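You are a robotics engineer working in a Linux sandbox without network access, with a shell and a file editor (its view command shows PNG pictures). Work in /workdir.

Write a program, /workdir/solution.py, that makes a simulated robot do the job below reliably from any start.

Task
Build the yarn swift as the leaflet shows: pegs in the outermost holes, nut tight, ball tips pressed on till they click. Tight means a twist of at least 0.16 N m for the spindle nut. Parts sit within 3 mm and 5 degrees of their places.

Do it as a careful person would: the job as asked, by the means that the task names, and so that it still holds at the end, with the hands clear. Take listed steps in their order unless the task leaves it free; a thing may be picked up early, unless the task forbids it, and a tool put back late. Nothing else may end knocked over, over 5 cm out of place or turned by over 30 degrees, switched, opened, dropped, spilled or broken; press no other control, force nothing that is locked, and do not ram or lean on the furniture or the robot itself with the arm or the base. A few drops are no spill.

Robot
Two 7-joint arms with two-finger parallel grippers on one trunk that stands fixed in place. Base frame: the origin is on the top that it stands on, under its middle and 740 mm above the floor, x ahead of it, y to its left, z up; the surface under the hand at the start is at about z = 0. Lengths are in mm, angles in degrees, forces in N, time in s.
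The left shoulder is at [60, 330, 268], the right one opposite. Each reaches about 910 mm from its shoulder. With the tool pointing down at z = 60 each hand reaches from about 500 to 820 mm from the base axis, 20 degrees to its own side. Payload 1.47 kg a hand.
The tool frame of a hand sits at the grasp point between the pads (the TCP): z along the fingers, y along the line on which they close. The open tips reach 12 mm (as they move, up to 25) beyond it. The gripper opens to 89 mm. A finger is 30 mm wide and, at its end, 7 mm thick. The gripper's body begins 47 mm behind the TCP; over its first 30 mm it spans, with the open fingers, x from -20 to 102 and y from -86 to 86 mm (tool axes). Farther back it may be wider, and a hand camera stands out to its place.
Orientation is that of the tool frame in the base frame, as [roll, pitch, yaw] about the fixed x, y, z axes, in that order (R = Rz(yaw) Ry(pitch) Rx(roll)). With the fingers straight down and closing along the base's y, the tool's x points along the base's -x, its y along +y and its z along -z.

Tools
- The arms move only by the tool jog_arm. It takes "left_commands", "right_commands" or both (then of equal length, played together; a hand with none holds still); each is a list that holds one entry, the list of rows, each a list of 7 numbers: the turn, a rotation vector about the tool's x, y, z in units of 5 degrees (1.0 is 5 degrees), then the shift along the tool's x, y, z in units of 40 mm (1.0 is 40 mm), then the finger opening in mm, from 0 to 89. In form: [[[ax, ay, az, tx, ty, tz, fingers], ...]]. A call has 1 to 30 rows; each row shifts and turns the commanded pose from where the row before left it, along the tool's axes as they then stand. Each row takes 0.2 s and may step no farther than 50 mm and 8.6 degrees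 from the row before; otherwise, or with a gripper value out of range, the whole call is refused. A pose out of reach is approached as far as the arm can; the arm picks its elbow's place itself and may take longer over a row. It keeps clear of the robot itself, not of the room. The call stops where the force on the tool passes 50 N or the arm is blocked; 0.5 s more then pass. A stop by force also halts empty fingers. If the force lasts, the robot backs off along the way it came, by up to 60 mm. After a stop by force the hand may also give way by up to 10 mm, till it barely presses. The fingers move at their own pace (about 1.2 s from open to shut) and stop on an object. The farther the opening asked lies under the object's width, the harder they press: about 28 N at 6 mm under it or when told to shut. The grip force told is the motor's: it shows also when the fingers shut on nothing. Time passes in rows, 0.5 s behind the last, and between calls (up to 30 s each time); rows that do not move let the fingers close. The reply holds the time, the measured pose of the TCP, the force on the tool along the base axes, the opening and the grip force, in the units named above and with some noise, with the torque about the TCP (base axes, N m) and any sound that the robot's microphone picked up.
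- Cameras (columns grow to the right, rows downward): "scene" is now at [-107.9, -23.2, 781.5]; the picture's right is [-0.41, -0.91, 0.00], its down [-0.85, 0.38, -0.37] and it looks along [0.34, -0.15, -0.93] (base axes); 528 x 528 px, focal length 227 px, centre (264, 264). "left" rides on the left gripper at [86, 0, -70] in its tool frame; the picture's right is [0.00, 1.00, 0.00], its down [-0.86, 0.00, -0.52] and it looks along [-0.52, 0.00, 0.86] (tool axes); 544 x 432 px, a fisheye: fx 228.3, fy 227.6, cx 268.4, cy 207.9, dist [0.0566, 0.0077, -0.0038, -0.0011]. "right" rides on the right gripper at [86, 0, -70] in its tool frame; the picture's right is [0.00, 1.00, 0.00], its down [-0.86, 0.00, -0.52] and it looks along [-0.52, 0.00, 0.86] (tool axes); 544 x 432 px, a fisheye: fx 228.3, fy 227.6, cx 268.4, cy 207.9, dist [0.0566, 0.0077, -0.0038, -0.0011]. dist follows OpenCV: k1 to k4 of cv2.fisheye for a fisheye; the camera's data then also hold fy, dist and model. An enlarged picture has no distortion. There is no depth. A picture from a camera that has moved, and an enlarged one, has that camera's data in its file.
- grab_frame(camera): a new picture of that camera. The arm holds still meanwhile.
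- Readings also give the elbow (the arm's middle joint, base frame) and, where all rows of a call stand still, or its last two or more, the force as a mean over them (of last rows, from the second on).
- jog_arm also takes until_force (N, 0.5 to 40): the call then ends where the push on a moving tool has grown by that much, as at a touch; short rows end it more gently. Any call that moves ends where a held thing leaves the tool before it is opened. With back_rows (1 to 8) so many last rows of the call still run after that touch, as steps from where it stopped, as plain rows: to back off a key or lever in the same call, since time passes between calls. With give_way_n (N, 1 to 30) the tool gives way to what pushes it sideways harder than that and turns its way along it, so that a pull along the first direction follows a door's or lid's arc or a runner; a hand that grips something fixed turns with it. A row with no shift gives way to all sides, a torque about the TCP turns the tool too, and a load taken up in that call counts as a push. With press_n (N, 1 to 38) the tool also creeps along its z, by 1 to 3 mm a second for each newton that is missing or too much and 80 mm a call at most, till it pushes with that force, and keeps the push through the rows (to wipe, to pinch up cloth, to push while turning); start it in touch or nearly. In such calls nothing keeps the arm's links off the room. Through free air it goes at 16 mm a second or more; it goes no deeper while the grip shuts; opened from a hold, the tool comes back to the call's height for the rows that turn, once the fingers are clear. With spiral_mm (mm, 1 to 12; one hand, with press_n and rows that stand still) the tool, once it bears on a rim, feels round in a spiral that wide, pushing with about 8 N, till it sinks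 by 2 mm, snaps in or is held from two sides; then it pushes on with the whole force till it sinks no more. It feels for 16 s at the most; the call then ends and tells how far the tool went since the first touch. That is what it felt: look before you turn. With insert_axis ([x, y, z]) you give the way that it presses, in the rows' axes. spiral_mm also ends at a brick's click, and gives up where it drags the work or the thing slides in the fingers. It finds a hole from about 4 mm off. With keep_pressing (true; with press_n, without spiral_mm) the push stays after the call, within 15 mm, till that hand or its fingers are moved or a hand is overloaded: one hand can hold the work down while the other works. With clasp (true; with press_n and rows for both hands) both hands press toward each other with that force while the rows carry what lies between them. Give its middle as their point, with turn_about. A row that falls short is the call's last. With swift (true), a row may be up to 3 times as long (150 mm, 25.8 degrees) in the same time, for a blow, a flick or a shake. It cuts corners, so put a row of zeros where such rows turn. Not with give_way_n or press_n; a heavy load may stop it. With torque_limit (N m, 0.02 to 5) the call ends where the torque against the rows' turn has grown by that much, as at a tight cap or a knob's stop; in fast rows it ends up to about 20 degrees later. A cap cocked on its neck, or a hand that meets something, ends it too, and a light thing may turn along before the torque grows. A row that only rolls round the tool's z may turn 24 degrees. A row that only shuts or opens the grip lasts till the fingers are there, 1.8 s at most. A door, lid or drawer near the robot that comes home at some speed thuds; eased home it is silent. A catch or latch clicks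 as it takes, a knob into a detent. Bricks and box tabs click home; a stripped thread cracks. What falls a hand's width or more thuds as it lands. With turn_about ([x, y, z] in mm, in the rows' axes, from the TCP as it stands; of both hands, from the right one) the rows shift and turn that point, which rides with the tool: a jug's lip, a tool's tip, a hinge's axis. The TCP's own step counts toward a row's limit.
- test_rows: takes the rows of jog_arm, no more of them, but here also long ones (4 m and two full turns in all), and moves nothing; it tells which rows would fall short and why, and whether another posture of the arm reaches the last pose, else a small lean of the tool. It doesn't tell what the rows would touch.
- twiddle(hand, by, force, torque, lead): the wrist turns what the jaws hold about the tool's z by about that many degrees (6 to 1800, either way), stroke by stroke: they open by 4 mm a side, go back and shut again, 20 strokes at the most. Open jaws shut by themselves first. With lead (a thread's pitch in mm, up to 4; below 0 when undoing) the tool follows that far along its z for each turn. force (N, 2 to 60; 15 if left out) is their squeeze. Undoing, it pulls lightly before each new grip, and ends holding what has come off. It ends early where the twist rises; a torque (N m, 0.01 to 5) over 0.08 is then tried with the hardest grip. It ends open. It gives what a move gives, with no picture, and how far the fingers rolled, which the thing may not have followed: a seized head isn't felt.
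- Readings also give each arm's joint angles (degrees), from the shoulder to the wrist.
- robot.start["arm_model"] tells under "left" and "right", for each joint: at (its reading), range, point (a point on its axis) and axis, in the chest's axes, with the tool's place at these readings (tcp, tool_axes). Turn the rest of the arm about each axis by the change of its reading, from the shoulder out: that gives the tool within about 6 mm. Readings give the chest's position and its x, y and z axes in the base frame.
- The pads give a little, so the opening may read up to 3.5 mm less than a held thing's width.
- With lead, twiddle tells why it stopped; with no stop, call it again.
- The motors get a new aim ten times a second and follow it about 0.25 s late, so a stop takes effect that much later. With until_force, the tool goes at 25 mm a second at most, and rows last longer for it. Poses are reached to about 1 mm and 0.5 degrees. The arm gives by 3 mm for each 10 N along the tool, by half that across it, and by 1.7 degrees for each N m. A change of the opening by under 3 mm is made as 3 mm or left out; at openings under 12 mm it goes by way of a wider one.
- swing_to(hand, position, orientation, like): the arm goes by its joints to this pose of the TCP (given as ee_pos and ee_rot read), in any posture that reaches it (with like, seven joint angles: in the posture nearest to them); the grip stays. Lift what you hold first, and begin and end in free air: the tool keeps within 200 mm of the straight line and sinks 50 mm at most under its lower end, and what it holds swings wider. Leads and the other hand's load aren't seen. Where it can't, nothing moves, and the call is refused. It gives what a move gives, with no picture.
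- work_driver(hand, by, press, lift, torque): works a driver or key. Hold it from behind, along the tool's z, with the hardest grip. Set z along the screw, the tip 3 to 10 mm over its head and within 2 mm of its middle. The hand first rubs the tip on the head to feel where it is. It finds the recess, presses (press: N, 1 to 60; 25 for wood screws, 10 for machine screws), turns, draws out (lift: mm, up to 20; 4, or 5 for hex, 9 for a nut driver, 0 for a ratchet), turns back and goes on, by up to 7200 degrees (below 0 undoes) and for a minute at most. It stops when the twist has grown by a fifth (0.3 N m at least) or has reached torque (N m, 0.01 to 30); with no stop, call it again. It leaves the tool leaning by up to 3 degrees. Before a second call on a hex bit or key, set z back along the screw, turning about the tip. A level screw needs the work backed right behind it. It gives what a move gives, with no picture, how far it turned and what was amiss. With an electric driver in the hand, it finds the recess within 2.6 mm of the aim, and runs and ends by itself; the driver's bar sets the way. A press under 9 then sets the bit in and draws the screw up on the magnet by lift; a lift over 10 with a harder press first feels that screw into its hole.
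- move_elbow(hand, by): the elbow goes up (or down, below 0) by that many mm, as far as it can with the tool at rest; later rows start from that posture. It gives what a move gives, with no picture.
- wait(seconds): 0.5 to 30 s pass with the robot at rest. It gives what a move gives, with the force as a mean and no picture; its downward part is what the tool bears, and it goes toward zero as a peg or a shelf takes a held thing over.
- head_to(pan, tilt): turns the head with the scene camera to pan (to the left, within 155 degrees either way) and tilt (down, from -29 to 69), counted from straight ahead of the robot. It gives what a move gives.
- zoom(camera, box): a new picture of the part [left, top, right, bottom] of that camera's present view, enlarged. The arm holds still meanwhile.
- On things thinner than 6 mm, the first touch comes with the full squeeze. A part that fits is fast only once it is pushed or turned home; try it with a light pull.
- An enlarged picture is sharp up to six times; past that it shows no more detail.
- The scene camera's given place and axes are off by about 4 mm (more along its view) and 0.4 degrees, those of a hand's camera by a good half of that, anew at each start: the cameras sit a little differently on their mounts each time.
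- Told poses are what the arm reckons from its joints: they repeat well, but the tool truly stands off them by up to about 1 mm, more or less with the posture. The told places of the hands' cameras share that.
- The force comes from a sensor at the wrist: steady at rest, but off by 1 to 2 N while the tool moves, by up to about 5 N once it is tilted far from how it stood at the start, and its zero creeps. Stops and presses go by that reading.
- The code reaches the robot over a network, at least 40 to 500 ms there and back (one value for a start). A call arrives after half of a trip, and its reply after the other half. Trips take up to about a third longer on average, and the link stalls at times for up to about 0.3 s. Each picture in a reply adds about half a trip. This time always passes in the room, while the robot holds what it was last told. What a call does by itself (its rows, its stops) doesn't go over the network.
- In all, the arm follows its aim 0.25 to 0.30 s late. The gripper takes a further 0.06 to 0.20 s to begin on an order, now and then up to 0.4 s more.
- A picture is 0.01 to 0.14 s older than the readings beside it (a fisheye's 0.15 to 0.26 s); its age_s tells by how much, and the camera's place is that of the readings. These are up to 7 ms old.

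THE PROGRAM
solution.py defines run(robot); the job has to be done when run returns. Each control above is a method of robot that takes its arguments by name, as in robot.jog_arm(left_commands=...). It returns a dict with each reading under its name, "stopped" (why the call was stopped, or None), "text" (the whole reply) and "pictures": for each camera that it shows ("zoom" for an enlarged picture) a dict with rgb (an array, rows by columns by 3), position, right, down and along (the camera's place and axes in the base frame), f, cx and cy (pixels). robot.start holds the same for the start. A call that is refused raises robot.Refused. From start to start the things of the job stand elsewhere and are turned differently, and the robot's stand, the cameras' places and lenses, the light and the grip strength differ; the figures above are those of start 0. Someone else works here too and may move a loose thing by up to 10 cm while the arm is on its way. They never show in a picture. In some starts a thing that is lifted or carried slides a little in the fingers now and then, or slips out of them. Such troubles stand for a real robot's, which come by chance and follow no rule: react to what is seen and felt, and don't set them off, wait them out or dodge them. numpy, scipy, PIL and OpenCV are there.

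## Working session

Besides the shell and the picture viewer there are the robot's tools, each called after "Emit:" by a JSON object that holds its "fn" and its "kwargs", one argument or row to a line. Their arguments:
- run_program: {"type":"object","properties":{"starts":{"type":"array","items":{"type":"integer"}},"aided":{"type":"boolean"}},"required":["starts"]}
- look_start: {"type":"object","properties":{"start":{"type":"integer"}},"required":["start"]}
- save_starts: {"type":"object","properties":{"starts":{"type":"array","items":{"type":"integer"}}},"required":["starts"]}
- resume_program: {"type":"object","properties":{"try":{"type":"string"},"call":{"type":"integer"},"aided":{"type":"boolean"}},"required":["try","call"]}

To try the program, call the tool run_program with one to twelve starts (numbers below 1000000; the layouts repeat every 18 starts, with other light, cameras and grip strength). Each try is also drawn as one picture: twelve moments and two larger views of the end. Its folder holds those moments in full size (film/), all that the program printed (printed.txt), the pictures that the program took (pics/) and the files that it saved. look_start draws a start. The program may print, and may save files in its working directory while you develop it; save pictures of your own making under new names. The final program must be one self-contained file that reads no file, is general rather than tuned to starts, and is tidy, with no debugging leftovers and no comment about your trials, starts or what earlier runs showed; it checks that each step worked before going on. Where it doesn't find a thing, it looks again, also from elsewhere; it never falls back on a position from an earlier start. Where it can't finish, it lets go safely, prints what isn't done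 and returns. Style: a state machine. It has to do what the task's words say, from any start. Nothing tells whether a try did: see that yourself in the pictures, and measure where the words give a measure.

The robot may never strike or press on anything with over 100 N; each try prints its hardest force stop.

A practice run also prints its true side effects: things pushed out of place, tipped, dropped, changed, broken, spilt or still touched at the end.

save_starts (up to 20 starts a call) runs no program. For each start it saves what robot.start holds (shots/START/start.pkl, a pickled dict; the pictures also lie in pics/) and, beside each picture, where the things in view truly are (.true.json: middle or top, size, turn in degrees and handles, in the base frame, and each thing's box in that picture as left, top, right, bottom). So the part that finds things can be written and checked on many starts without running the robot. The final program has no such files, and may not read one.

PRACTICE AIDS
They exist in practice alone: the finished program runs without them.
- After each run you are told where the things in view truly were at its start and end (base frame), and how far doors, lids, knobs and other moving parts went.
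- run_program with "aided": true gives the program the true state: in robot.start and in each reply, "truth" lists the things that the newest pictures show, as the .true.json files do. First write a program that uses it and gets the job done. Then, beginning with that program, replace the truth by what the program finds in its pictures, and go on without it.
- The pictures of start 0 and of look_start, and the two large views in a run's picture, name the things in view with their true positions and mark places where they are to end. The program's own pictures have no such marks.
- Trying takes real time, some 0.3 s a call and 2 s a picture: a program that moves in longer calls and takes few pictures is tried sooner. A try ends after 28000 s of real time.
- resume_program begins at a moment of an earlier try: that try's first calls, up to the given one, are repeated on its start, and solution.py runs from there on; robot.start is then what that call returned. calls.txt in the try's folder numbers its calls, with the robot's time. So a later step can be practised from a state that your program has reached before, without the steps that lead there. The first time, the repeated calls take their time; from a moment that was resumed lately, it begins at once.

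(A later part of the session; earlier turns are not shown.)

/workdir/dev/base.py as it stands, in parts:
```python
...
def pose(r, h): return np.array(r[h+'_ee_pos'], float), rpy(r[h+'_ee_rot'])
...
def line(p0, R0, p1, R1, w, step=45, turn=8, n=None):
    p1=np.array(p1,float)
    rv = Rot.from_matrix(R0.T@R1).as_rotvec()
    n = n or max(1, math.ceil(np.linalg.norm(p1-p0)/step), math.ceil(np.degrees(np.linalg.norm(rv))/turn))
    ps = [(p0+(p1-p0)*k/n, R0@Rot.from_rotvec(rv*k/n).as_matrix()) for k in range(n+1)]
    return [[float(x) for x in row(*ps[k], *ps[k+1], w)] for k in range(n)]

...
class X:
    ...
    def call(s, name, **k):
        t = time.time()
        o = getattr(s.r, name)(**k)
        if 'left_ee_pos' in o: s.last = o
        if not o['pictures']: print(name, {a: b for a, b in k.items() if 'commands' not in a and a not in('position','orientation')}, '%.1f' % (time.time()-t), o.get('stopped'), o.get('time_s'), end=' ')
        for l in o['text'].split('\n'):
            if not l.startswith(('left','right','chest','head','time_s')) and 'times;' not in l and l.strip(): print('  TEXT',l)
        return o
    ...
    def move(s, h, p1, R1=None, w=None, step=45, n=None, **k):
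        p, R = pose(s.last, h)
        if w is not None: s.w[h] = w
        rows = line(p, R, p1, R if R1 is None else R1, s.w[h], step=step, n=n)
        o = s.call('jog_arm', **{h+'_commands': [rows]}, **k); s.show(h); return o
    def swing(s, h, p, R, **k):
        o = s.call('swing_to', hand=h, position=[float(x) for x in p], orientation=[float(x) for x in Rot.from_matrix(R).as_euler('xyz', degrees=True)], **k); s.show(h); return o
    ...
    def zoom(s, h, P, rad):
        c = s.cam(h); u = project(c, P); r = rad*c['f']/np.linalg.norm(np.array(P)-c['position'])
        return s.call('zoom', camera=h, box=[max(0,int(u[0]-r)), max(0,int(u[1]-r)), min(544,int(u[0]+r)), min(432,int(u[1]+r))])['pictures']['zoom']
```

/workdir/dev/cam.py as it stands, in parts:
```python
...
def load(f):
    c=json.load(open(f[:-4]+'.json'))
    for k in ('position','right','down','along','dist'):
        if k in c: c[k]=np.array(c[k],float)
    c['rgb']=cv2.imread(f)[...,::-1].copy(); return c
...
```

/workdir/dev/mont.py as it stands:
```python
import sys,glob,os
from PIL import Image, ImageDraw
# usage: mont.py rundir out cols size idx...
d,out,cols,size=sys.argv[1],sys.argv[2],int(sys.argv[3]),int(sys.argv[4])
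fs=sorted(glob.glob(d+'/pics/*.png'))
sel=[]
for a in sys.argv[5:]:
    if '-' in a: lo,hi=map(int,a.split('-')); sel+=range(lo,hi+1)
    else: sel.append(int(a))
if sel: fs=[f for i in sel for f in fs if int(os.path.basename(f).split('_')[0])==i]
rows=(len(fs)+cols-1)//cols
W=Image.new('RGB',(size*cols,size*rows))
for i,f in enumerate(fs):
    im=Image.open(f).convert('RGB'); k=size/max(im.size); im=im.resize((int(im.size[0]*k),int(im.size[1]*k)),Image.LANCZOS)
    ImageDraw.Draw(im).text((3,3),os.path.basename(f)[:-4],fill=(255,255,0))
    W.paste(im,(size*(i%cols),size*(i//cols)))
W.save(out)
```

```bash
cd /workdir; cat > dev/kin.py <<'E'

# ---------------------------------------------------------------- kinematics

UP = np.array([0., 0., 1.])


def unit(v):
    return v / np.maximum(np.linalg.norm(v, axis=-1, keepdims=True), 1e-9)


def wrap(deg, period=360.):
    return (deg + period / 2) % period - period / 2


def spin(deg):
    return Rot.from_euler('z', deg, degrees=True).as_matrix()


def flat(deg):
    """Level unit vector(s) at a heading."""
    a = np.radians(deg)
    return np.stack([np.cos(a), np.sin(a), np.zeros_like(a)], -1)


def heading_of(v):
    return np.degrees(np.arctan2(v[..., 1], v[..., 0]))


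def downward(heading, lean=0.):
    """Tool axes: fingers down, camera toward heading, body leaning that way by lean."""
    heading, lean = np.broadcast_arrays(np.asarray(heading, float), np.radians(lean))
    ahead, c, s = flat(heading), np.cos(lean)[..., None], np.sin(lean)[..., None]
    return np.stack([ahead * c - UP * s, flat(heading - 90), -UP * c - ahead * s], -1)


class Chain:
    """One arm's joints, built from the model that the robot gives."""

    def __init__(self, model, chest):
        self.at = np.array(model['at'])
        self.limits = np.array(model['range'])
        self.points = np.array(model['point']) + chest
        self.axes = unit(np.array(model['axis']))
        self.tcp = np.array(model['tcp']) + chest
        self.tool = Rot.from_matrix(np.array(model['tool_axes']).T).as_matrix()
        self.shoulder = self.points[0]
        points, axes, tcp, tool = (v[0] for v in self.forward(np.zeros((1, 7))))
        self.signs = np.sign([axes[0, 2], axes[4, 2], axes[6, 2]])
        upper, fore = points[3] - points[1], points[4] - points[3]
        self.upper, self.fore = np.linalg.norm(upper), np.linalg.norm(fore)
        self.upper_bend = math.atan2(upper[0], upper[2])
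        self.zero = points, axes, tcp, tool

    def forward(self, q):
        """Joint points, joint axes, TCP and tool axes for rows of joint angles."""
        turn, shift = np.tile(np.eye(3), (len(q), 1, 1)), np.zeros((len(q), 3))
        points, axes = [], []
        for j in range(7):
            points.append(turn @ self.points[j] + shift)
            axes.append(turn @ self.axes[j])
            step = Rot.from_rotvec(np.outer(q[:, j] - self.at[j], self.axes[j]), degrees=True)
            turn = turn @ step.as_matrix()
            shift = points[-1] - turn @ self.points[j]
        return np.stack(points, 1), np.stack(axes, 1), turn @ self.tcp + shift, turn @ self.tool
E
cat dev/base.py dev/kin.py > tmp/k.py; python3 - <<'E'
import sys; sys.path.insert(0,'tmp')
from k import *
np.set_printoptions(precision=2,suppress=True)
for s in (0,17):
  d=pickle.load(open(f'shots/{s}/start.pkl','rb'))
  for h in ('left','right'):
    c=Chain(d['arm_model'][h],np.array(d['chest position']))
    p,a,t,R=c.zero
    print(h,np.hstack([p,a]).tolist() if 0 else '');print(np.hstack([p,a]));print(t,R.ravel())
print(c.forward(np.array([[-67.7, 52.6, 123.8, 135.8, -42.0, 82.1, -13.2]]))[0])
print(c.forward(np.array([[5.1, 34.4, 74.9, 111.3, -37.3, 64.0, 5.1]]))[2])
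E
```

```text
left 
[[  59.9   329.9   268.1     0.      0.     -1.  ]
 [  59.9   329.9   268.1    -0.      1.      0.  ]
 [  59.85  329.87  561.17    0.      0.     -1.  ]
 [ 112.4   329.89  561.1     0.      1.      0.  ]
 [  34.86  329.85  903.55    0.      0.     -1.  ]
 [  34.86  329.85  903.55    0.      1.      0.  ]
 [ -41.2   329.83 1000.5    -0.      0.     -1.  ]]
[ -41.11  329.81 1150.3 ] [-1.  0.  0. -0. -1. -0.  0. -0.  1.]
right 
[[  59.9  -330.1   268.1     0.      0.      1.  ]
 [  59.9  -330.1   268.1    -0.      1.      0.  ]
 [  59.85 -330.13  561.11   -0.      0.      1.  ]
 [ 112.41 -330.12  561.17   -0.      1.      0.  ]
 [  34.92 -330.09  903.72   -0.     -0.      1.  ]
 [  34.92 -330.09  903.72    0.      1.      0.  ]
 [ -41.03 -330.14 1000.71   -0.     -0.      1.  ]]
[ -41.03 -330.14 1150.51] [-1. -0. -0.  0. -1. -0. -0. -0.  1.]
left 
[[  60.    330.1   267.8     0.      0.     -1.  ]
 [  60.    330.1   267.8     0.      1.      0.  ]
 [  60.01  330.09  560.86   -0.     -0.     -1.  ]
 [ 112.55  330.12  560.82    0.      1.      0.  ]
 [  35.04  330.13  903.26   -0.     -0.     -1.  ]
 [  35.04  330.13  903.26    0.      1.     -0.  ]
 [ -40.96  330.2  1000.32   -0.     -0.     -1.  ]]
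[ -40.89  330.26 1150.12] [-1. -0.  0.  0. -1.  0.  0.  0.  1.]
right 
[[  60.   -329.9   267.8     0.      0.      1.  ]
 [  60.   -329.9   267.8    -0.      1.      0.  ]
 [  59.98 -329.9   560.81    0.     -0.      1.  ]
 [ 112.48 -329.88  560.84   -0.      1.      0.  ]
 [  35.   -329.96  903.4     0.     -0.      1.  ]
 [  35.   -329.96  903.4    -0.      1.      0.  ]
 [ -40.96 -329.87 1000.4     0.     -0.      1.  ]]
[ -40.94 -329.82 1150.2 ] [-1.  0.  0. -0. -1. -0.  0. -0.  1.]
[[[  60.   -329.9   267.8 ]
  [  60.   -329.9   267.8 ]
  [ 148.32 -545.25  445.78]
  [ 181.96 -512.31  469.02]
  [ 312.83 -186.68  482.78]
  [ 312.83 -186.68  482.78]
  [ 331.02 -111.9   386.58]]]
[[239.3  150.34 161.03]]
```

```bash
cd /workdir; python3 - <<'E'
s=open('dev/kin.py').read()
s=s.replace("""        upper, fore = points[3] - points[1], points[4] - points[3]
        self.upper, self.fore = np.linalg.norm(upper), np.linalg.norm(fore)
        self.upper_bend = math.atan2(upper[0], upper[2])
        self.zero = points, axes, tcp, tool
""","""        self.upper, self.fore = points[3] - points[1], points[4] - points[3]
        self.wrist = tcp - points[4]
""")
s+='''
    def inverse(self, tcp, tool):
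        """Joint angles with the elbow upright for rows of poses, and which of them are in reach."""
        tcp, tool = np.reshape(tcp, (-1, 3)), np.reshape(tool, (-1, 3, 3))
        z = tool[:, :, 2]
        upper, fore = np.linalg.norm(self.upper), np.linalg.norm(self.fore)
        hub = tcp - self.wrist[2] * z - self.shoulder
        out = unit(hub * [1, 1, 0])
        side = unit(out - z * np.sum(out * z, 1)[:, None])
        for _ in range(8):
            wrist = hub + self.wrist[0] * side
            radius = np.sum(wrist * out, 1)
            azimuth = heading_of(wrist * np.sign(radius)[:, None])
            span = np.linalg.norm(wrist, axis=1)
            rise = np.arctan2(np.hypot(wrist[:, 0], wrist[:, 1]) * np.sign(radius), wrist[:, 2])
            a, b = (np.arccos(np.clip((m * m + span ** 2 - n * n) / (2 * m * span), -1, 1))
                    for m, n in ((upper, fore), (fore, upper)))
            pitch = rise + b - math.atan2(self.fore[0], self.fore[2])
            axis = flat(azimuth) * np.sin(pitch)[:, None] + UP * np.cos(pitch)[:, None]
            normal = flat(azimuth + 90)
            hinge = np.cross(axis, z)
            hinge = unit(hinge * np.sign(np.sum(hinge * normal, 1))[:, None] + 1e-3 * normal)
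            before, side = side, unit(np.cross(z, hinge))

        def angle(start, end, about):
            return np.degrees(np.arctan2(np.sum(np.cross(start, end) * about, 1), np.sum(start * end, 1)))

        shoulder = np.degrees(rise - a - math.atan2(self.upper[0], self.upper[2]))
        q = np.stack([azimuth * self.signs[0], shoulder, 0 * azimuth, np.degrees(pitch) - shoulder,
                      angle(normal, hinge, axis) * self.signs[1], angle(axis, z, hinge),
                      angle(side, tool[:, :, 0], z) * self.signs[2]], 1)
        ok = (span < upper + fore - 8) & (span > 90) & (np.linalg.norm(side - before, axis=1) < .01)
        ok &= np.all((q > self.limits[:, 0] + 4) & (q < self.limits[:, 1] - 4), 1)
        return q, ok
'''
open('dev/kin.py','w').write(s)
E
cat dev/base.py dev/kin.py > tmp/k.py; python3 - <<'E'
import sys; sys.path.insert(0,'tmp')
from k import *
np.set_printoptions(precision=1,suppress=True)
d=pickle.load(open(f'shots/17/start.pkl','rb'))
rng=np.random.default_rng(0)
for h in ('left','right'):
    c=Chain(d['arm_model'][h],np.array(d['chest position']))
    P=rng.uniform([-50,-700,20],[600,700,430],(5000,3)); R=downward(rng.uniform(-180,180,5000),rng.choice([0,0,15,-15],5000))
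    t=time.time(); q,ok=c.inverse(P,R); print(time.time()-t,ok.mean())
    _,_,p,r=c.forward(q[ok]); e=np.linalg.norm(p-P[ok],axis=1); print(np.percentile(e,[50,99,100]),np.abs(r-R[ok]).max()*100)
    for rad in (100,150,200,250,300,650,700,730):
        print(rad,*[c.inverse(c.shoulder*[1,1,0]+[rad,0,z],downward(0)) for z in (25,200)]) if h=='right' else 0
E
cat dev/base.py dev/kin.py > solution.py; cat >> solution.py <<'E'
def run(robot):
    x=X(robot)
    ch={h:Chain(robot.start['arm_model'][h],np.array(robot.start['chest position'])) for h in ('left','right')}
    def go(h,p,hd):
        R=downward(hd); q,ok=ch[h].inverse(np.array(p,float),R); print('like',q.round(1),ok)
        x.swing(h,p,R,like=[float(v) for v in q[0]])
    def view(h):
        x.call('grab_frame',camera=h); x.call('zoom',camera=h,box=[130,0,410,245])
    B=robot.start['head pan, tilt'][0]>0
    n,f,s=('left','right',1) if B else ('right','left',-1)
    go(n,(310,s*700,430),0); view(n)
    go(f,(310,-s*200,430),0); view(f)
    go(n,(310,s*250,430),0); view(n)
    x.call('head_to',pan=s*10,tilt=62)
    x.call('zoom',camera='scene',box=[110,70,420,380])
E
```

```text
0.012415647506713867 0.577
[0.1 0.2 0.7] 0.07685217826487456
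0.012986421585083008 0.578
[0.1 0.3 0.8] 0.0833387209274783
100 (array([[   0. , -109.6,    0. ,  202.9,    0. ,   86.7,    0. ]]), array([False])) (array([[  0. , -93.6,   0. , 172. ,  -0. , 101.7,   0. ]]), array([ True]))
150 (array([[  0. , -54.7,   0. , 193.8,  -0. ,  40.9,   0. ]]), array([False])) (array([[  0. , -76.3,   0. , 169.4,  -0. ,  86.8,   0. ]]), array([ True]))
200 (array([[  0. , -27.1,   0. , 183. ,  -0. ,  24.2,  -0. ]]), array([False])) (array([[  0. , -59.8,   0. , 164.8,  -0. ,  75. ,  -0. ]]), array([ True]))
250 (array([[  0. , -13.9,   0. , 173.2,  -0. ,  20.7,  -0. ]]), array([ True])) (array([[  0. , -45.2,   0. , 158.6,  -0. ,  66.7,  -0. ]]), array([ True]))
300 (array([[  0. ,  -4.5,   0. , 163.6,  -0. ,  20.9,  -0. ]]), array([ True])) (array([[  0. , -32.6,   0. , 151.2,  -0. ,  61.4,  -0. ]]), array([ True]))
650 (array([[ 0. , 49.1,  0. , 78.7, -0. , 52.3, -0. ]]), array([ True])) (array([[ 0. , 38.4,  0. , 67.2, -0. , 74.3, -0. ]]), array([ True]))
700 (array([[ 0. , 62.2,  0. , 54.8, -0. , 63. , -0. ]]), array([ True])) (array([[ 0. , 63.8,  0. , 22.9,  0. , 93.3, -0. ]]), array([False]))
730 (array([[ 0. , 79.5,  0. , 22.9, -0. , 77.6, -0. ]]), array([False])) (array([[ 0. , 64.5,  0. , 22.9,  0. , 92.6, -0. ]]), array([False]))
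```

Emit:
{"fn": "run_program", "kwargs": {
  "starts": [0,1,2,3,4,5,6,7,8]
}}

```text
start 0: the program ran to its end; ended at 13 s after 11 calls; force stops 0; side effects: none; picture: runs/009_start0/film.png
truly, at the start (base frame, mm): 
truly, at the end (base frame, mm): 
like [[-55.9  -2.8  -0.   86.7  -0.   96.1 -55.9]] [ True]
swing_to {'hand': 'right', 'like': [-55.936246434723195, -2.792074536655396, -0.0, 86.70100022722876, -1.0124580465319527e-15, 96.09107430942665, -55.9362464347232]} 2.9 None 3.8 r [310.4, -700.1, 430.3] [179.9, 0.1, 0.0] [0.0, -0.1, -0.2] [0.02, 0.0, 0.0] 88.8 0.1 [-57.2, -2.7, 1.3, 86.5, -0.1, 96.2, -55.9]
  TEXT taken
like [[ 27.4 -33.5  -0.  113.6  -0.   99.9  27.4]] [ True]
swing_to {'hand': 'left', 'like': [27.447014618075386, -33.533363917142594, -0.0, 113.60741356551551, -0.0, 99.9259503516271, 27.447014618075386]} 3.0 None 8.2 l [310.3, 200.4, 429.6] [-180.0, -0.1, 0.1] [0.0, -0.3, 0.1] [0.05, -0.01, 0.0] 88.8 0.0 [26.6, -33.6, 0.5, 113.7, 0.2, 99.8, 27.2]
  TEXT taken
like [[ 17.8 -36.9   0.  115.7   0.  101.3  17.8]] [ True]
swing_to {'hand': 'right', 'like': [17.758801696749387, -36.94060002170601, 0.0, 115.68074419555566, 6.210320235380483e-16, 101.25985582615037, 17.758801696749387]} 1.8 None 11.1 r [309.3, -250.2, 430.3] [-179.9, -0.1, 0.1] [0.0, 0.1, 0.0] [-0.01, -0.01, 0.0] 88.8 0.0 [16.9, -37.1, 0.4, 115.8, 0.4, 101.3, 17.2]
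  TEXT taken
head_to {'pan': -10, 'tilt': 62} 1.1 None 13.2

start 1: the program ran to its end; ended at 19 s after 11 calls; force stops 0; side effects: none; picture: runs/009_start1/film.png
truly, at the start (base frame, mm): 
truly, at the end (base frame, mm): 
like [[-56.   -2.8   0.   86.7  -0.   96.1 -56. ]] [ True]
swing_to {'hand': 'left', 'like': [-55.95751180689614, -2.8304056750019533, 0.0, 86.73277329443816, -0.0, 96.09763238056381, -55.95751180689615]} 3.6 None 4.8 l [309.7, 700.0, 430.0] [-179.9, 0.1, -0.2] [0.1, -0.2, -0.1] [0.04, 0.01, 0.0] 88.7 0.1 [-51.9, -2.8, -3.8, 86.7, -0.3, 96.1, -55.9]
  TEXT taken
like [[ 27.5 -33.6   0.  113.6   0.   99.9  27.5]] [ True]
swing_to {'hand': 'right', 'like': [27.465768168338602, -33.58310667307357, 0.0, 113.63749229119628, 2.197296533162518e-15, 99.94561438187729, 27.465768168338602]} 3.5 None 10.5 r [309.9, -199.6, 430.0] [179.9, -0.2, 0.0] [-0.1, 0.1, 0.2] [-0.02, -0.01, -0.01] 88.7 0.0 [26.3, -33.7, 0.9, 113.7, 0.3, 99.9, 27.1]
  TEXT taken
like [[ 17.8 -37.   -0.  115.7  -0.  101.3  17.8]] [ True]
swing_to {'hand': 'left', 'like': [17.772120496030638, -36.99183462856401, -0.0, 115.70137317105777, -0.0, 101.29046145750625, 17.772120496030634]} 2.3 None 14.6 l [309.1, 249.2, 429.3] [-180.0, 0.1, 0.0] [0.1, 0.3, 0.3] [-0.05, 0.01, 0.01] 88.7 0.1 [16.7, -37.0, 0.7, 115.8, 0.5, 101.3, 17.3]
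  TEXT taken
head_to {'pan': 10, 'tilt': 62} 1.5 None 17.8

start 2: the program ran to its end; ended at 16 s after 11 calls; force stops 0; side effects: none; picture: runs/009_start2/film.png
truly, at the start (base frame, mm): 
truly, at the end (base frame, mm): 
like [[-55.9  -2.8  -0.   86.6  -0.   96.1 -55.9]] [ True]
swing_to {'hand': 'right', 'like': [-55.93280474673542, -2.768574968831354, -0.0, 86.6293887805146, -6.802831285366488e-16, 96.13918618831676, -55.93280474673543]} 3.0 None 4.4 r [310.3, -700.2, 429.9] [-179.9, 0.1, 0.1] [0.5, -0.2, 0.1] [0.03, 0.08, 0.0] 88.8 0.0 [-59.7, -2.6, 3.7, 86.4, 0.1, 96.3, -56.1]
  TEXT taken
like [[ 27.5 -33.5  -0.  113.5  -0.  100.   27.5]] [ True]
swing_to {'hand': 'left', 'like': [27.455681592115244, -33.502674398737405, -0.0, 113.54281764811631, -0.0, 99.9598567506211, 27.455681592115244]} 3.0 None 9.3 l [310.0, 200.0, 429.7] [-179.8, 0.0, 0.1] [0.1, -0.2, -0.3] [0.04, 0.02, 0.01] 88.8 0.0 [26.7, -33.5, 0.5, 113.6, 0.1, 100.0, 27.3]
  TEXT taken
like [[ 17.7 -36.9   0.  115.6  -0.  101.3  17.7]] [ True]
swing_to {'hand': 'right', 'like': [17.731376012935765, -36.932014716608286, 0.0, 115.63663722226832, -6.229657980369939e-16, 101.29537749433997, 17.731376012935765]} 2.0 None 12.8 r [309.7, -250.1, 430.0] [-179.9, 0.1, 0.0] [0.2, 0.2, 0.3] [-0.01, 0.03, 0.01] 88.8 0.1 [16.8, -37.0, 0.5, 115.7, 0.4, 101.3, 17.2]
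  TEXT taken
head_to {'pan': -10, 'tilt': 62} 1.0 None 15.1

start 3: the program ran to its end; ended at 18 s after 11 calls; force stops 0; side effects: none; picture: runs/009_start3/film.png
truly, at the start (base frame, mm): 
truly, at the end (base frame, mm): 
like [[-56.   -2.8   0.   86.6  -0.   96.1 -56. ]] [ True]
swing_to {'hand': 'left', 'like': [-55.97187670782447, -2.7599881277030622, 0.0, 86.6115367542058, -1.021958793902676e-15, 96.14845137349728, -55.97187670782447]} 3.8 None 4.9 l [310.3, 700.3, 430.5] [179.8, 0.0, 0.0] [0.1, -0.1, 0.1] [0.01, 0.02, 0.0] 88.8 0.0 [-50.1, -2.6, -5.6, 86.3, -0.2, 96.4, -55.8]
  TEXT taken
like [[ 27.5 -33.5   0.  113.6  -0.  100.   27.5]] [ True]
swing_to {'hand': 'right', 'like': [27.50185692298717, -33.54629871961037, 0.0, 113.56463791381697, -5.512949325084734e-16, 99.98166080579341, 27.50185692298717]} 3.3 None 10.6 r [310.2, -200.2, 430.0] [180.0, -0.1, 0.1] [0.5, 0.1, -0.1] [0.0, 0.08, 0.01] 88.8 0.0 [26.8, -33.6, 0.4, 113.6, 0.2, 99.9, 27.1]
  TEXT taken
like [[ 17.7 -37.   -0.  115.6  -0.  101.3  17.7]] [ True]
swing_to {'hand': 'left', 'like': [17.730528011541924, -36.96702299669175, -0.0, 115.64524095658282, -0.0, 101.32178204010894, 17.730528011541928]} 2.1 None 14.6 l [309.2, 249.4, 429.9] [179.9, 0.1, 0.0] [0.0, -0.1, 0.1] [0.01, -0.01, 0.0] 88.8 0.2 [16.9, -37.0, 0.5, 115.7, 0.4, 101.3, 17.4]
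  TEXT taken
head_to {'pan': 10, 'tilt': 62} 1.4 None 17.6

start 4: the program ran to its end; ended at 16 s after 11 calls; force stops 0; side effects: none; picture: runs/009_start4/film.png
truly, at the start (base frame, mm): 
truly, at the end (base frame, mm): 
like [[-56.   -2.8  -0.   86.7   0.   96.1 -56. ]] [ True]
swing_to {'hand': 'right', 'like': [-55.95751180689614, -2.815466454499541, -0.0, 86.73032806387003, 0.0, 96.08513839062952, -55.95751180689615]} 2.8 None 3.8 r [310.3, -699.8, 430.3] [180.0, 0.0, 0.1] [-0.1, 0.1, 0.0] [-0.01, -0.01, -0.01] 88.9 0.1 [-57.3, -2.7, 1.3, 86.6, 0.1, 96.2, -56.1]
  TEXT taken
like [[ 27.5 -33.6  -0.  113.7   0.   99.9  27.5]] [ True]
swing_to {'hand': 'left', 'like': [27.465768168338602, -33.59029906544238, -0.0, 113.65003865877598, 5.490313919258914e-16, 99.94026040666641, 27.465768168338602]} 3.3 None 9.1 l [309.8, 200.0, 429.7] [-180.0, -0.1, 0.1] [0.2, -0.2, 0.1] [0.03, 0.04, 0.0] 88.9 0.1 [26.6, -33.6, 0.6, 113.7, 0.3, 99.9, 27.2]
  TEXT taken
like [[ 17.8 -37.    0.  115.7   0.  101.3  17.8]] [ True]
swing_to {'hand': 'right', 'like': [17.772120496030638, -36.98288780125634, 0.0, 115.71668483609956, 0.0, 101.2662029651568, 17.772120496030638]} 1.9 None 12.6 r [309.4, -250.0, 429.8] [179.9, 0.0, 0.0] [0.0, -0.4, 0.2] [0.06, 0.0, 0.0] 88.9 0.2 [16.8, -37.1, 0.6, 115.8, 0.3, 101.3, 17.3]
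  TEXT taken
head_to {'pan': -10, 'tilt': 62} 1.1 None 15.2

start 5: the program ran to its end; ended at 18 s after 11 calls; force stops 0; side effects: none; picture: runs/009_start5/film.png
truly, at the start (base frame, mm): 
truly, at the end (base frame, mm): 
like [[-55.9  -2.8   0.   86.7  -0.   96.1 -55.9]] [ True]
swing_to {'hand': 'left', 'like': [-55.939690263901596, -2.8235569122191824, 0.0, 86.7185050823349, -1.014772599935154e-15, 96.1050518298843, -55.939690263901596]} 3.6 None 4.8 l [309.6, 699.8, 430.0] [179.9, -0.1, 0.2] [0.5, -0.3, -0.1] [0.04, 0.08, 0.0] 88.9 0.1 [-51.0, -2.8, -4.9, 86.7, -0.1, 96.2, -55.6]
  TEXT taken
like [[ 27.4 -33.6   0.  113.6   0.   99.9  27.4]] [ True]
swing_to {'hand': 'right', 'like': [27.438339346730583, -33.55941050342867, 0.0, 113.61275323193092, 5.493811552100044e-16, 99.94665727149776, 27.438339346730583]} 3.3 None 10.2 r [309.7, -200.3, 430.2] [179.9, -0.2, 0.1] [0.2, 0.2, -0.1] [-0.02, 0.04, 0.01] 88.9 0.0 [27.0, -33.7, 0.3, 113.7, 0.0, 99.9, 27.3]
  TEXT taken
like [[ 17.8 -37.   -0.  115.7   0.  101.3  17.8]] [ True]
swing_to {'hand': 'left', 'like': [17.78624090465815, -36.954036738041, -0.0, 115.67280947000177, 2.4887819934997382e-15, 101.28122726803923, 17.786240904658154]} 2.2 None 14.0 l [309.7, 250.0, 430.0] [-179.9, 0.0, -0.1] [0.1, 0.1, 0.2] [-0.02, 0.01, 0.0] 88.9 0.1 [16.8, -36.9, 0.6, 115.6, 0.3, 101.4, 17.2]
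  TEXT taken
head_to {'pan': 10, 'tilt': 62} 1.3 None 16.8

start 6: the program ran to its end; ended at 12 s after 11 calls; force stops 0; side effects: none; picture: runs/009_start6/film.png
truly, at the start (base frame, mm): 
truly, at the end (base frame, mm): 
like [[-56.   -2.8  -0.   86.7   0.   96.1 -56. ]] [ True]
swing_to {'hand': 'right', 'like': [-55.95406264339834, -2.7827731829429, -0.0, 86.68018794089322, 6.762427728356656e-16, 96.1025852420497, -55.95406264339834]} 2.8 None 3.7 r [310.7, -700.1, 430.4] [180.0, 0.1, 0.2] [-0.1, 0.1, -0.1] [-0.02, -0.02, -0.01] 88.8 0.0 [-50.2, -2.7, -5.4, 86.5, -0.3, 96.2, -55.8]
  TEXT taken
like [[ 27.5 -33.6  -0.  113.6  -0.  100.   27.5]] [ True]
swing_to {'hand': 'left', 'like': [27.47443162627713, -33.553539982453394, -0.0, 113.59042340277051, -0.0, 99.9631165796829, 27.47443162627713]} 3.1 None 7.9 l [310.2, 200.0, 429.8] [-179.9, -0.2, -0.1] [0.2, 0.1, 0.3] [-0.01, 0.03, 0.0] 88.8 0.0 [26.8, -33.6, 0.5, 113.7, 0.1, 99.8, 27.2]
  TEXT taken
like [[ 17.7 -37.    0.  115.7  -0.  101.3  17.7]] [ True]
swing_to {'hand': 'right', 'like': [17.744671625056935, -36.95619928298716, 0.0, 115.67484856849846, -1.866606655879663e-15, 101.2813507144887, 17.744671625056935]} 1.9 None 10.5 r [310.0, -249.6, 429.8] [180.0, 0.0, 0.1] [0.0, -0.1, 0.1] [0.0, 0.01, 0.0] 88.8 0.1 [16.8, -36.9, 0.6, 115.7, 0.4, 101.2, 17.2]
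  TEXT taken
head_to {'pan': -10, 'tilt': 62} 0.9 None 12.1

start 7: the program ran to its end; ended at 17 s after 11 calls; force stops 0; side effects: none; picture: runs/009_start7/film.png
truly, at the start (base frame, mm): 
truly, at the end (base frame, mm): 
like [[-55.9  -2.8  -0.   86.7   0.   96.1 -55.9]] [ True]
swing_to {'hand': 'right', 'like': [-55.94343236225174, -2.7659609665522837, -0.0, 86.65066152843121, 0.0, 96.11529943812107, -55.94343236225174]} 2.8 None 3.9 r [310.2, -700.1, 429.7] [179.8, 0.0, 0.2] [-0.2, 0.5, -0.2] [-0.08, -0.02, 0.0] 88.8 0.0 [-55.7, -2.9, -0.1, 86.9, -0.2, 95.9, -56.0]
  TEXT taken
like [[ 27.5 -33.5  -0.  113.6  -0.  100.   27.5]] [ True]
swing_to {'hand': 'left', 'like': [27.465053658042716, -33.531848989553026, -0.0, 113.57210125232885, -1.10019377030834e-15, 99.95974773722419, 27.465053658042716]} 3.2 None 9.2 l [310.2, 200.3, 430.0] [-179.9, -0.2, -0.1] [0.3, -0.2, -0.1] [0.05, 0.04, 0.01] 88.8 0.0 [26.9, -33.7, 0.4, 113.7, 0.0, 99.8, 27.1]
  TEXT taken
like [[ 17.7 -36.9   0.  115.7   0.  101.3  17.7]] [ True]
swing_to {'hand': 'right', 'like': [17.73802140766054, -36.94290579796111, 0.0, 115.65925276882396, 1.2446551057571078e-15, 101.28365302913717, 17.73802140766054]} 2.0 None 13.0 r [309.9, -249.9, 429.7] [179.9, 0.0, 0.0] [0.2, 0.3, 0.1] [-0.03, 0.03, 0.01] 88.8 0.1 [16.9, -36.9, 0.5, 115.7, 0.3, 101.3, 17.4]
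  TEXT taken
head_to {'pan': -10, 'tilt': 62} 1.2 None 15.9

start 8: the program ran to its end; ended at 15 s after 11 calls; force stops 0; side effects: none; picture: runs/009_start8/film.png
truly, at the start (base frame, mm): 
truly, at the end (base frame, mm): 
like [[-56.   -2.8   0.   86.6  -0.   96.1 -56. ]] [ True]
swing_to {'hand': 'left', 'like': [-55.96124483366556, -2.776273960215375, 0.0, 86.64890939944561, -2.0369345300824842e-15, 96.12736456076978, -55.96124483366557]} 3.6 None 4.8 l [309.6, 699.8, 429.8] [179.9, -0.1, -0.1] [0.1, 0.0, -0.3] [-0.01, 0.01, 0.0] 88.8 0.1 [-45.6, -2.9, -10.0, 86.7, -0.4, 96.1, -55.7]
  TEXT taken
like [[ 27.5 -33.5   0.  113.6  -0.   99.9  27.5]] [ True]
swing_to {'hand': 'right', 'like': [27.49246890531845, -33.52816442720369, 0.0, 113.585092411151, -1.0983702479462565e-15, 99.9430720160527, 27.49246890531845]} 3.2 None 9.6 r [310.0, -200.4, 430.0] [-179.8, -0.1, 0.0] [-0.1, 0.2, 0.0] [-0.03, -0.01, 0.0] 88.8 0.1 [27.0, -33.8, 0.2, 113.8, 0.2, 99.8, 27.2]
  TEXT taken
like [[ 17.7 -37.   -0.  115.7  -0.  101.3  17.7]] [ True]
swing_to {'hand': 'left', 'like': [17.723879741747528, -36.97360767038086, -0.0, 115.66675441049166, -6.235904794613909e-16, 101.30685325988921, 17.723879741747524]} 2.4 None 12.5 l [309.3, 249.8, 430.6] [180.0, -0.1, -0.3] [0.0, -0.2, -0.3] [0.02, 0.0, -0.01] 88.8 0.0 [17.0, -37.1, 0.5, 115.7, 0.3, 101.3, 17.2]
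  TEXT taken
head_to {'pan': 10, 'tilt': 62} 1.0 None 14.6
```

```bash
cd /workdir; ls runs; cat runs/009_start0/printed.txt
```

```text
001_start0
003_start0
004_start17
005_start17
006_start17
007_start17
008_start17
009_start0
009_start1
009_start2
009_start3
009_start4
009_start5
009_start6
009_start7
009_start8
like [[-55.9  -2.8  -0.   86.7  -0.   96.1 -55.9]] [ True]
swing_to {'hand': 'right', 'like': [-55.936246434723195, -2.792074536655396, -0.0, 86.70100022722876, -1.0124580465319527e-15, 96.09107430942665, -55.9362464347232]} 2.9 None 3.8 r [310.4, -700.1, 430.3] [179.9, 0.1, 0.0] [0.0, -0.1, -0.2] [0.02, 0.0, 0.0] 88.8 0.1 [-57.2, -2.7, 1.3, 86.5, -0.1, 96.2, -55.9]
  TEXT taken
like [[ 27.4 -33.5  -0.  113.6  -0.   99.9  27.4]] [ True]
swing_to {'hand': 'left', 'like': [27.447014618075386, -33.533363917142594, -0.0, 113.60741356551551, -0.0, 99.9259503516271, 27.447014618075386]} 3.0 None 8.2 l [310.3, 200.4, 429.6] [-180.0, -0.1, 0.1] [0.0, -0.3, 0.1] [0.05, -0.01, 0.0] 88.8 0.0 [26.6, -33.6, 0.5, 113.7, 0.2, 99.8, 27.2]
  TEXT taken
like [[ 17.8 -36.9   0.  115.7   0.  101.3  17.8]] [ True]
swing_to {'hand': 'right', 'like': [17.758801696749387, -36.94060002170601, 0.0, 115.68074419555566, 6.210320235380483e-16, 101.25985582615037, 17.758801696749387]} 1.8 None 11.1 r [309.3, -250.2, 430.3] [-179.9, -0.1, 0.1] [0.0, 0.1, 0.0] [-0.01, -0.01, 0.0] 88.8 0.0 [16.9, -37.1, 0.4, 115.8, 0.4, 101.3, 17.2]
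  TEXT taken
head_to {'pan': -10, 'tilt': 62} 1.1 None 13.2 
```

```bash
cd /workdir; sed -i '1i import builtins,functools\n_log=open("log.txt","w"); print=functools.partial(builtins.print,file=_log,flush=True)' dev/base.py; sed -i '1i import builtins,functools\n_log=open("log.txt","w"); print=functools.partial(builtins.print,file=_log,flush=True)' solution.py
```

```text
(no output)
```

Emit:
{"fn": "run_program", "kwargs": {
  "starts": [9,10,11,12,13,14,15,16,17]
}}

```text
start 9: the program ran to its end; ended at 13 s after 11 calls; force stops 0; side effects: none; picture: runs/010_start9/film.png
truly, at the start (base frame, mm): 
truly, at the end (base frame, mm):

start 10: the program ran to its end; ended at 13 s after 11 calls; force stops 0; side effects: none; picture: runs/010_start10/film.png
truly, at the start (base frame, mm): 
truly, at the end (base frame, mm):

start 11: the program ran to its end; ended at 13 s after 11 calls; force stops 0; side effects: none; picture: runs/010_start11/film.png
truly, at the start (base frame, mm): 
truly, at the end (base frame, mm):

start 12: the program ran to its end; ended at 12 s after 11 calls; force stops 0; side effects: none; picture: runs/010_start12/film.png
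truly, at the start (base frame, mm): 
truly, at the end (base frame, mm):

start 13: the program ran to its end; ended at 13 s after 11 calls; force stops 0; side effects: none; picture: runs/010_start13/film.png
truly, at the start (base frame, mm): 
truly, at the end (base frame, mm):

start 14: the program ran to its end; ended at 13 s after 11 calls; force stops 0; side effects: none; picture: runs/010_start14/film.png
truly, at the start (base frame, mm): 
truly, at the end (base frame, mm):

start 15: the program ran to its end; ended at 12 s after 11 calls; force stops 0; side effects: none; picture: runs/010_start15/film.png
truly, at the start (base frame, mm): 
truly, at the end (base frame, mm):

start 16: the program ran to its end; ended at 15 s after 11 calls; force stops 0; side effects: none; picture: runs/010_start16/film.png
truly, at the start (base frame, mm): 
truly, at the end (base frame, mm):

start 17: the program ran to its end; ended at 18 s after 11 calls; force stops 0; side effects: none; picture: runs/010_start17/film.png
truly, at the start (base frame, mm): 
truly, at the end (base frame, mm):
```

```bash
cd /workdir; ls runs/010_start9 runs/010_start9/pics/*.png; python3 - <<'E'
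from PIL import Image
import glob
W=Image.new('RGB',(400*5,400*3))
for r,d in enumerate(['009_start0','009_start8','010_start11']):
    fs=sorted(glob.glob(f'runs/{d}/pics/*.png'))[3:]
    for i,k in enumerate([1,3,5,4,6]):
        W.paste(Image.open(fs[k]).resize((400,400),Image.LANCZOS),(400*i,400*r))
W.save('tmp/a.png')
E
```

```text
runs/010_start9/pics/000_left.png
runs/010_start9/pics/000_right.png
runs/010_start9/pics/000_scene.png
runs/010_start9/pics/002_left.png
runs/010_start9/pics/003_zoom.png
runs/010_start9/pics/006_right.png
runs/010_start9/pics/007_zoom.png
runs/010_start9/pics/009_left.png
runs/010_start9/pics/010_zoom.png
runs/010_start9/pics/012_zoom.png

runs/010_start9:
calls.txt
film
film.png
log.txt
pics
printed.txt
solution.py
```

View /workdir/tmp/a.png

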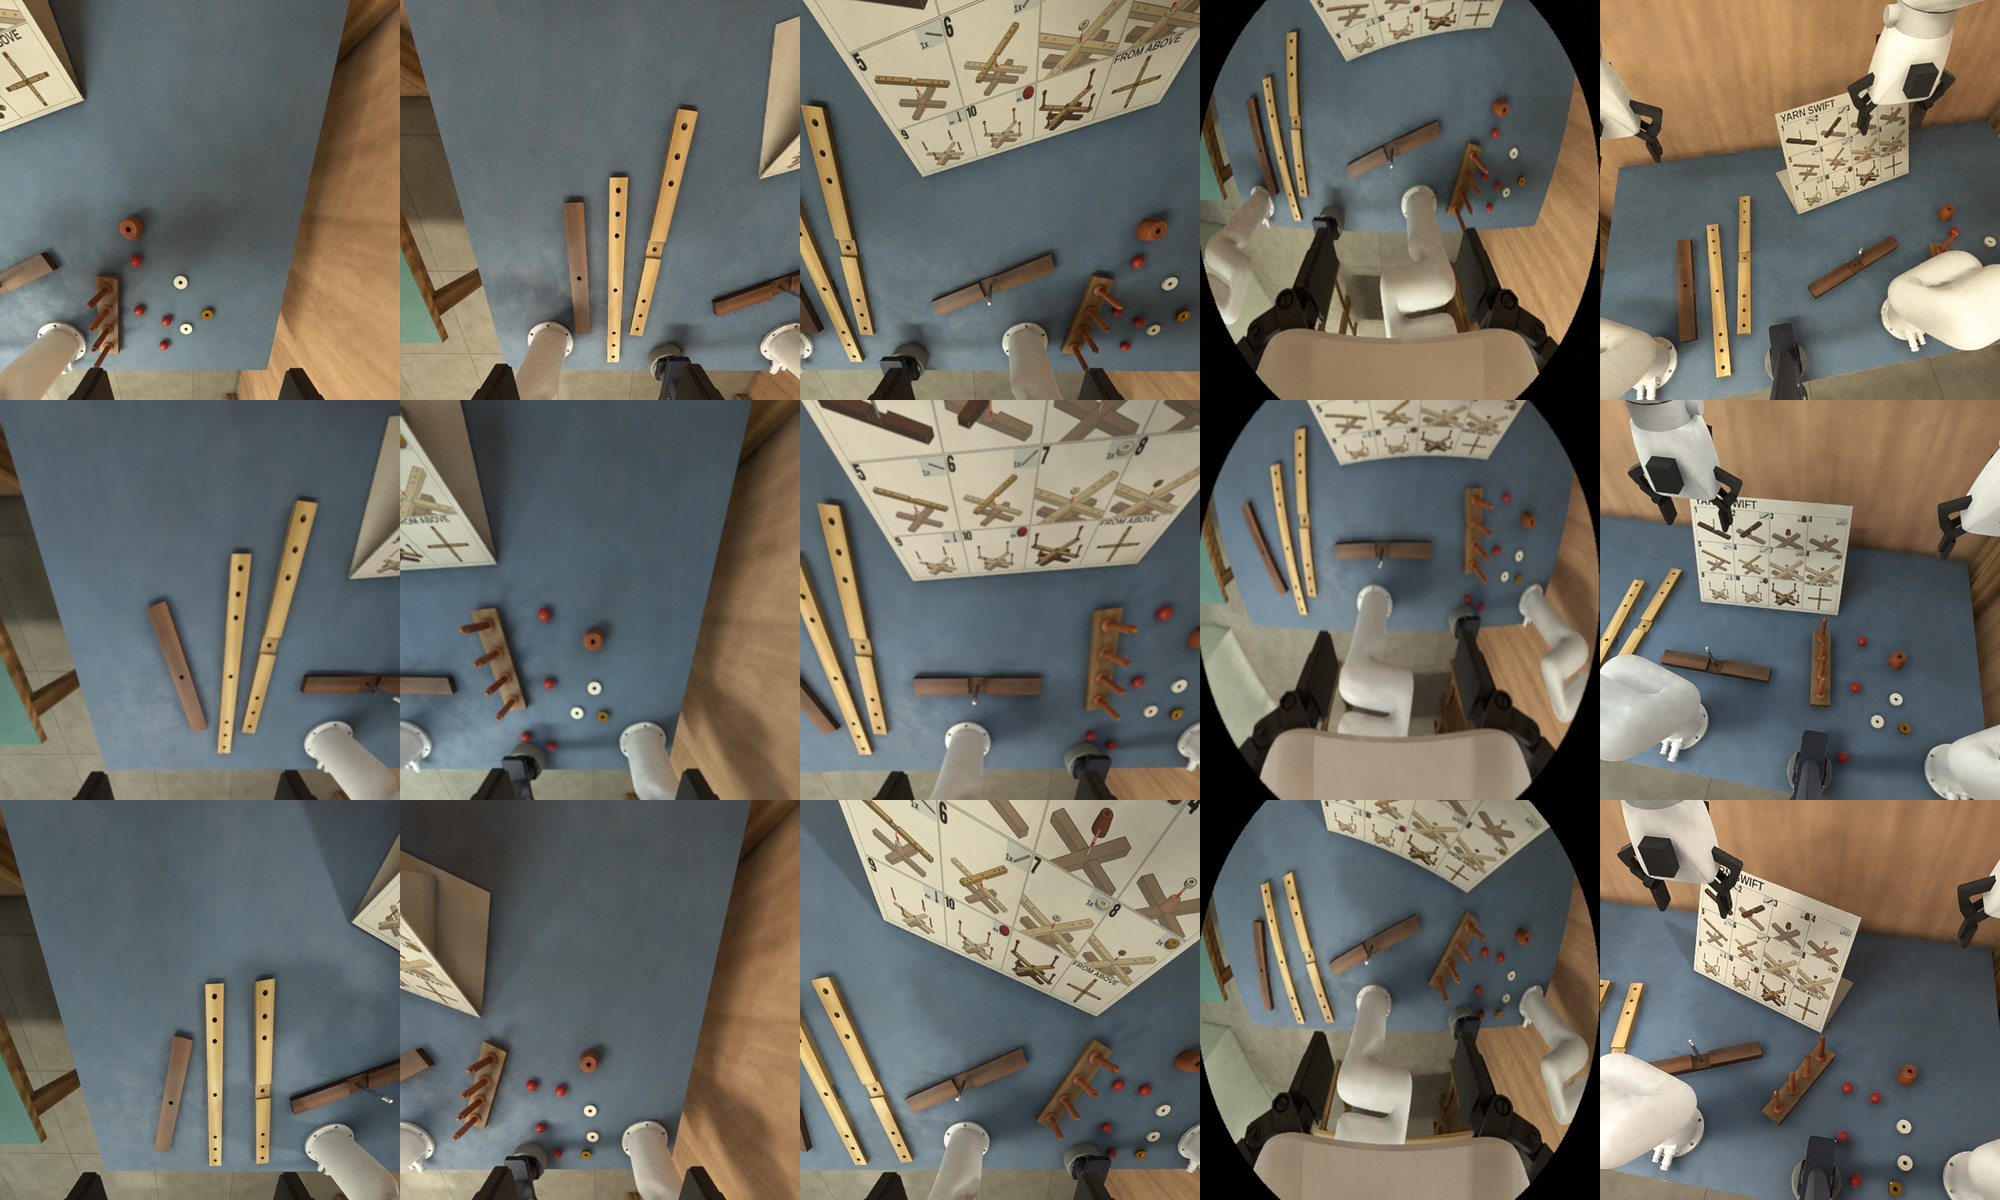

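```bash
cd /workdir; cat dev/base.py dev/kin.py > solution.py; cat >> solution.py <<'E'
def run(robot):
    x=X(robot)
    ch={h:Chain(robot.start['arm_model'][h],np.array(robot.start['chest position'])) for h in ('left','right')}
    def go(h,p,hd,lean=0):
        R=downward(hd,lean); q,ok=ch[h].inverse(np.array(p,float),R)
        x.swing(h,p,R,like=[round(float(v),1) for v in q[0]])
    go('left',(310,330,430),0)
    h='right'
    go(h,(250,-60,330),0)
    # gripper from the side
    go('left',(250,150,480),90,-35)
    x.call('grab_frame',camera='left')
    x.zoom('left',(260,-60,420),150)
    x.move(h,(250,-60,330),downward(0),w=14,n=7)
    go(h,(250,-60,330),90)
    x.zoom('left',(260,-60,420),150)
    x.zoom('left',(0,0,150),220)
    go('left',(310,400,430),0)
    def probe(a,b,hd,lean=0,w=40,n=25):
        R=downward(hd,lean); p,R0=pose(x.last,h)
        a=np.array(a,float); b=np.array(b,float)
        rows=line(p,R0,a,R,w,n=1)+line(a,R,b,R,w,n=n)
        t=robot.test_rows(right_commands=[rows])['text']
        import re
        m=re.search(r'\(row (\d+): ([^;]*); short by ([\d.]+)',t)
        print('PROBE',a,b,hd,lean,w,(a+(b-a)*(int(m[1])-1)/n,m[2],m[3]) if m else t)
    for hd in (0,-90):
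        go(h,(150,0,150),hd)
        for w in (40,89):
            x.move(h,(150,0,150),downward(hd),w=w,n=7)
            for z in (28,):
                probe((150,0,z),(50,0,z),hd,w=w)
        x.move(h,(150,0,150),downward(hd),w=40,n=7)
        probe((100,-100,28),(30,-30,28),hd)
        probe((40,-130,28),(15,-50,28),hd)
    go(h,(150,0,150),0)
    for lean in (10,20,30):
        probe((150,0,28),(50,0,28),0,lean)
    probe((150,0,200),(50,0,200),0)
    probe((150,0,350),(50,0,350),0)
    go(h,(300,-330,200),0)
    probe((300,-330,28),(150,-330,28),0)
    probe((300,-330,120),(150,-330,120),0)
    probe((300,-330,200),(150,-330,200),0)
    probe((300,-330,28),(150,-330,28),0,-15)
    probe((300,-330,28),(150,-330,28),0,15)
    go(h,(300,-330,200),90)
    probe((300,-330,28),(150,-330,28),90)
    probe((300,-330,200),(150,-330,200),90)
    go(h,(350,-330,200),160)
    probe((350,-330,28),(150,-330,28),160)
    probe((350,-330,200),(150,-330,200),160)
E
```

```text
(no output)
```

Emit:
{"fn": "run_program", "kwargs": {
  "starts": [12]
}}

```text
start 12: the program ran to its end; ended at 52 s after 44 calls; force stops 0; side effects: none; picture: runs/011_start12/film.png
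truly, at the start (base frame, mm): 
truly, at the end (base frame, mm):
```

```bash
cd /workdir; grep PROBE runs/011_start12/log.txt;  python3 dev/mont.py runs/011_start12 tmp/a.png 4 480 1-130
```

```text
PROBE [150.   0.  28.] [50.  0. 28.] 0 0 40 (array([66.,  0., 28.]), "the arm would meet the robot's body", '6.0')
PROBE [150.   0.  28.] [50.  0. 28.] 0 0 89 (array([66.,  0., 28.]), "the arm would meet the robot's body", '6.0')
PROBE [ 100. -100.   28.] [ 30. -30.  28.] 0 0 40 (array([ 58., -58.,  28.]), "the arm would meet the robot's body", '4.0')
PROBE [  40. -130.   28.] [ 15. -50.  28.] 0 0 40 (array([ 27. , -88.4,  28. ]), "the arm would meet the robot's body", '6.0')
PROBE [150.   0.  28.] [50.  0. 28.] -90 0 40 (array([98.,  0., 28.]), "the arm would meet the robot's body", '6.0')
PROBE [150.   0.  28.] [50.  0. 28.] -90 0 89 (array([114.,   0.,  28.]), "the arm would meet the robot's body", '4.0')
PROBE [ 100. -100.   28.] [ 30. -30.  28.] -90 0 40 (array([ 58., -58.,  28.]), "the arm would meet the robot's body", '5.0')
PROBE [  40. -130.   28.] [ 15. -50.  28.] -90 0 40 (array([  40., -130.,   28.]), "the arm would meet the robot's body", '8.0')
PROBE [150.   0.  28.] [50.  0. 28.] 0 10 40 (array([58.,  0., 28.]), "the arm would meet the robot's body", '6.0')
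PROBE [150.   0.  28.] [50.  0. 28.] 0 20 40 (array([62.,  0., 28.]), "the arm would meet the robot's body", '5.0')
PROBE [150.   0.  28.] [50.  0. 28.] 0 30 40 (array([62.,  0., 28.]), "the arm would meet the robot's body", '6.0')
PROBE [150.   0. 200.] [ 50.   0. 200.] 0 0 40 every row is in reach
PROBE [150.   0. 350.] [ 50.   0. 350.] 0 0 40 every row is in reach
PROBE [ 300. -330.   28.] [ 150. -330.   28.] 0 0 40 (array([ 234., -330.,   28.]), "the arm would meet the robot's body", '6.0')
PROBE [ 300. -330.  120.] [ 150. -330.  120.] 0 0 40 (array([ 180., -330.,  120.]), "the arm would meet the robot's body", '5.0')
PROBE [ 300. -330.  200.] [ 150. -330.  200.] 0 0 40 (array([ 180., -330.,  200.]), "the arm would meet the robot's body", '6.0')
PROBE [ 300. -330.   28.] [ 150. -330.   28.] 0 -15 40 (array([ 282., -330.,   28.]), 'joint 4 at its end (1 is at the shoulder)', '7.0')
PROBE [ 300. -330.   28.] [ 150. -330.   28.] 0 15 40 (array([ 168., -330.,   28.]), "the arm would meet the robot's body", '6.0')
PROBE [ 300. -330.   28.] [ 150. -330.   28.] 90 0 40 (array([ 234., -330.,   28.]), "the arm would meet the robot's body", '6.0')
PROBE [ 300. -330.  200.] [ 150. -330.  200.] 90 0 40 (array([ 192., -330.,  200.]), "the arm would meet the robot's body", '6.0')
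PROBE [ 350. -330.   28.] [ 150. -330.   28.] 160 0 40 (array([ 230., -330.,   28.]), 'joint 4 at its end (1 is at the shoulder)', '8.0')
PROBE [ 350. -330.  200.] [ 150. -330.  200.] 160 0 40 (array([ 222., -330.,  200.]), "the arm would meet the robot's body", '3.0')
```

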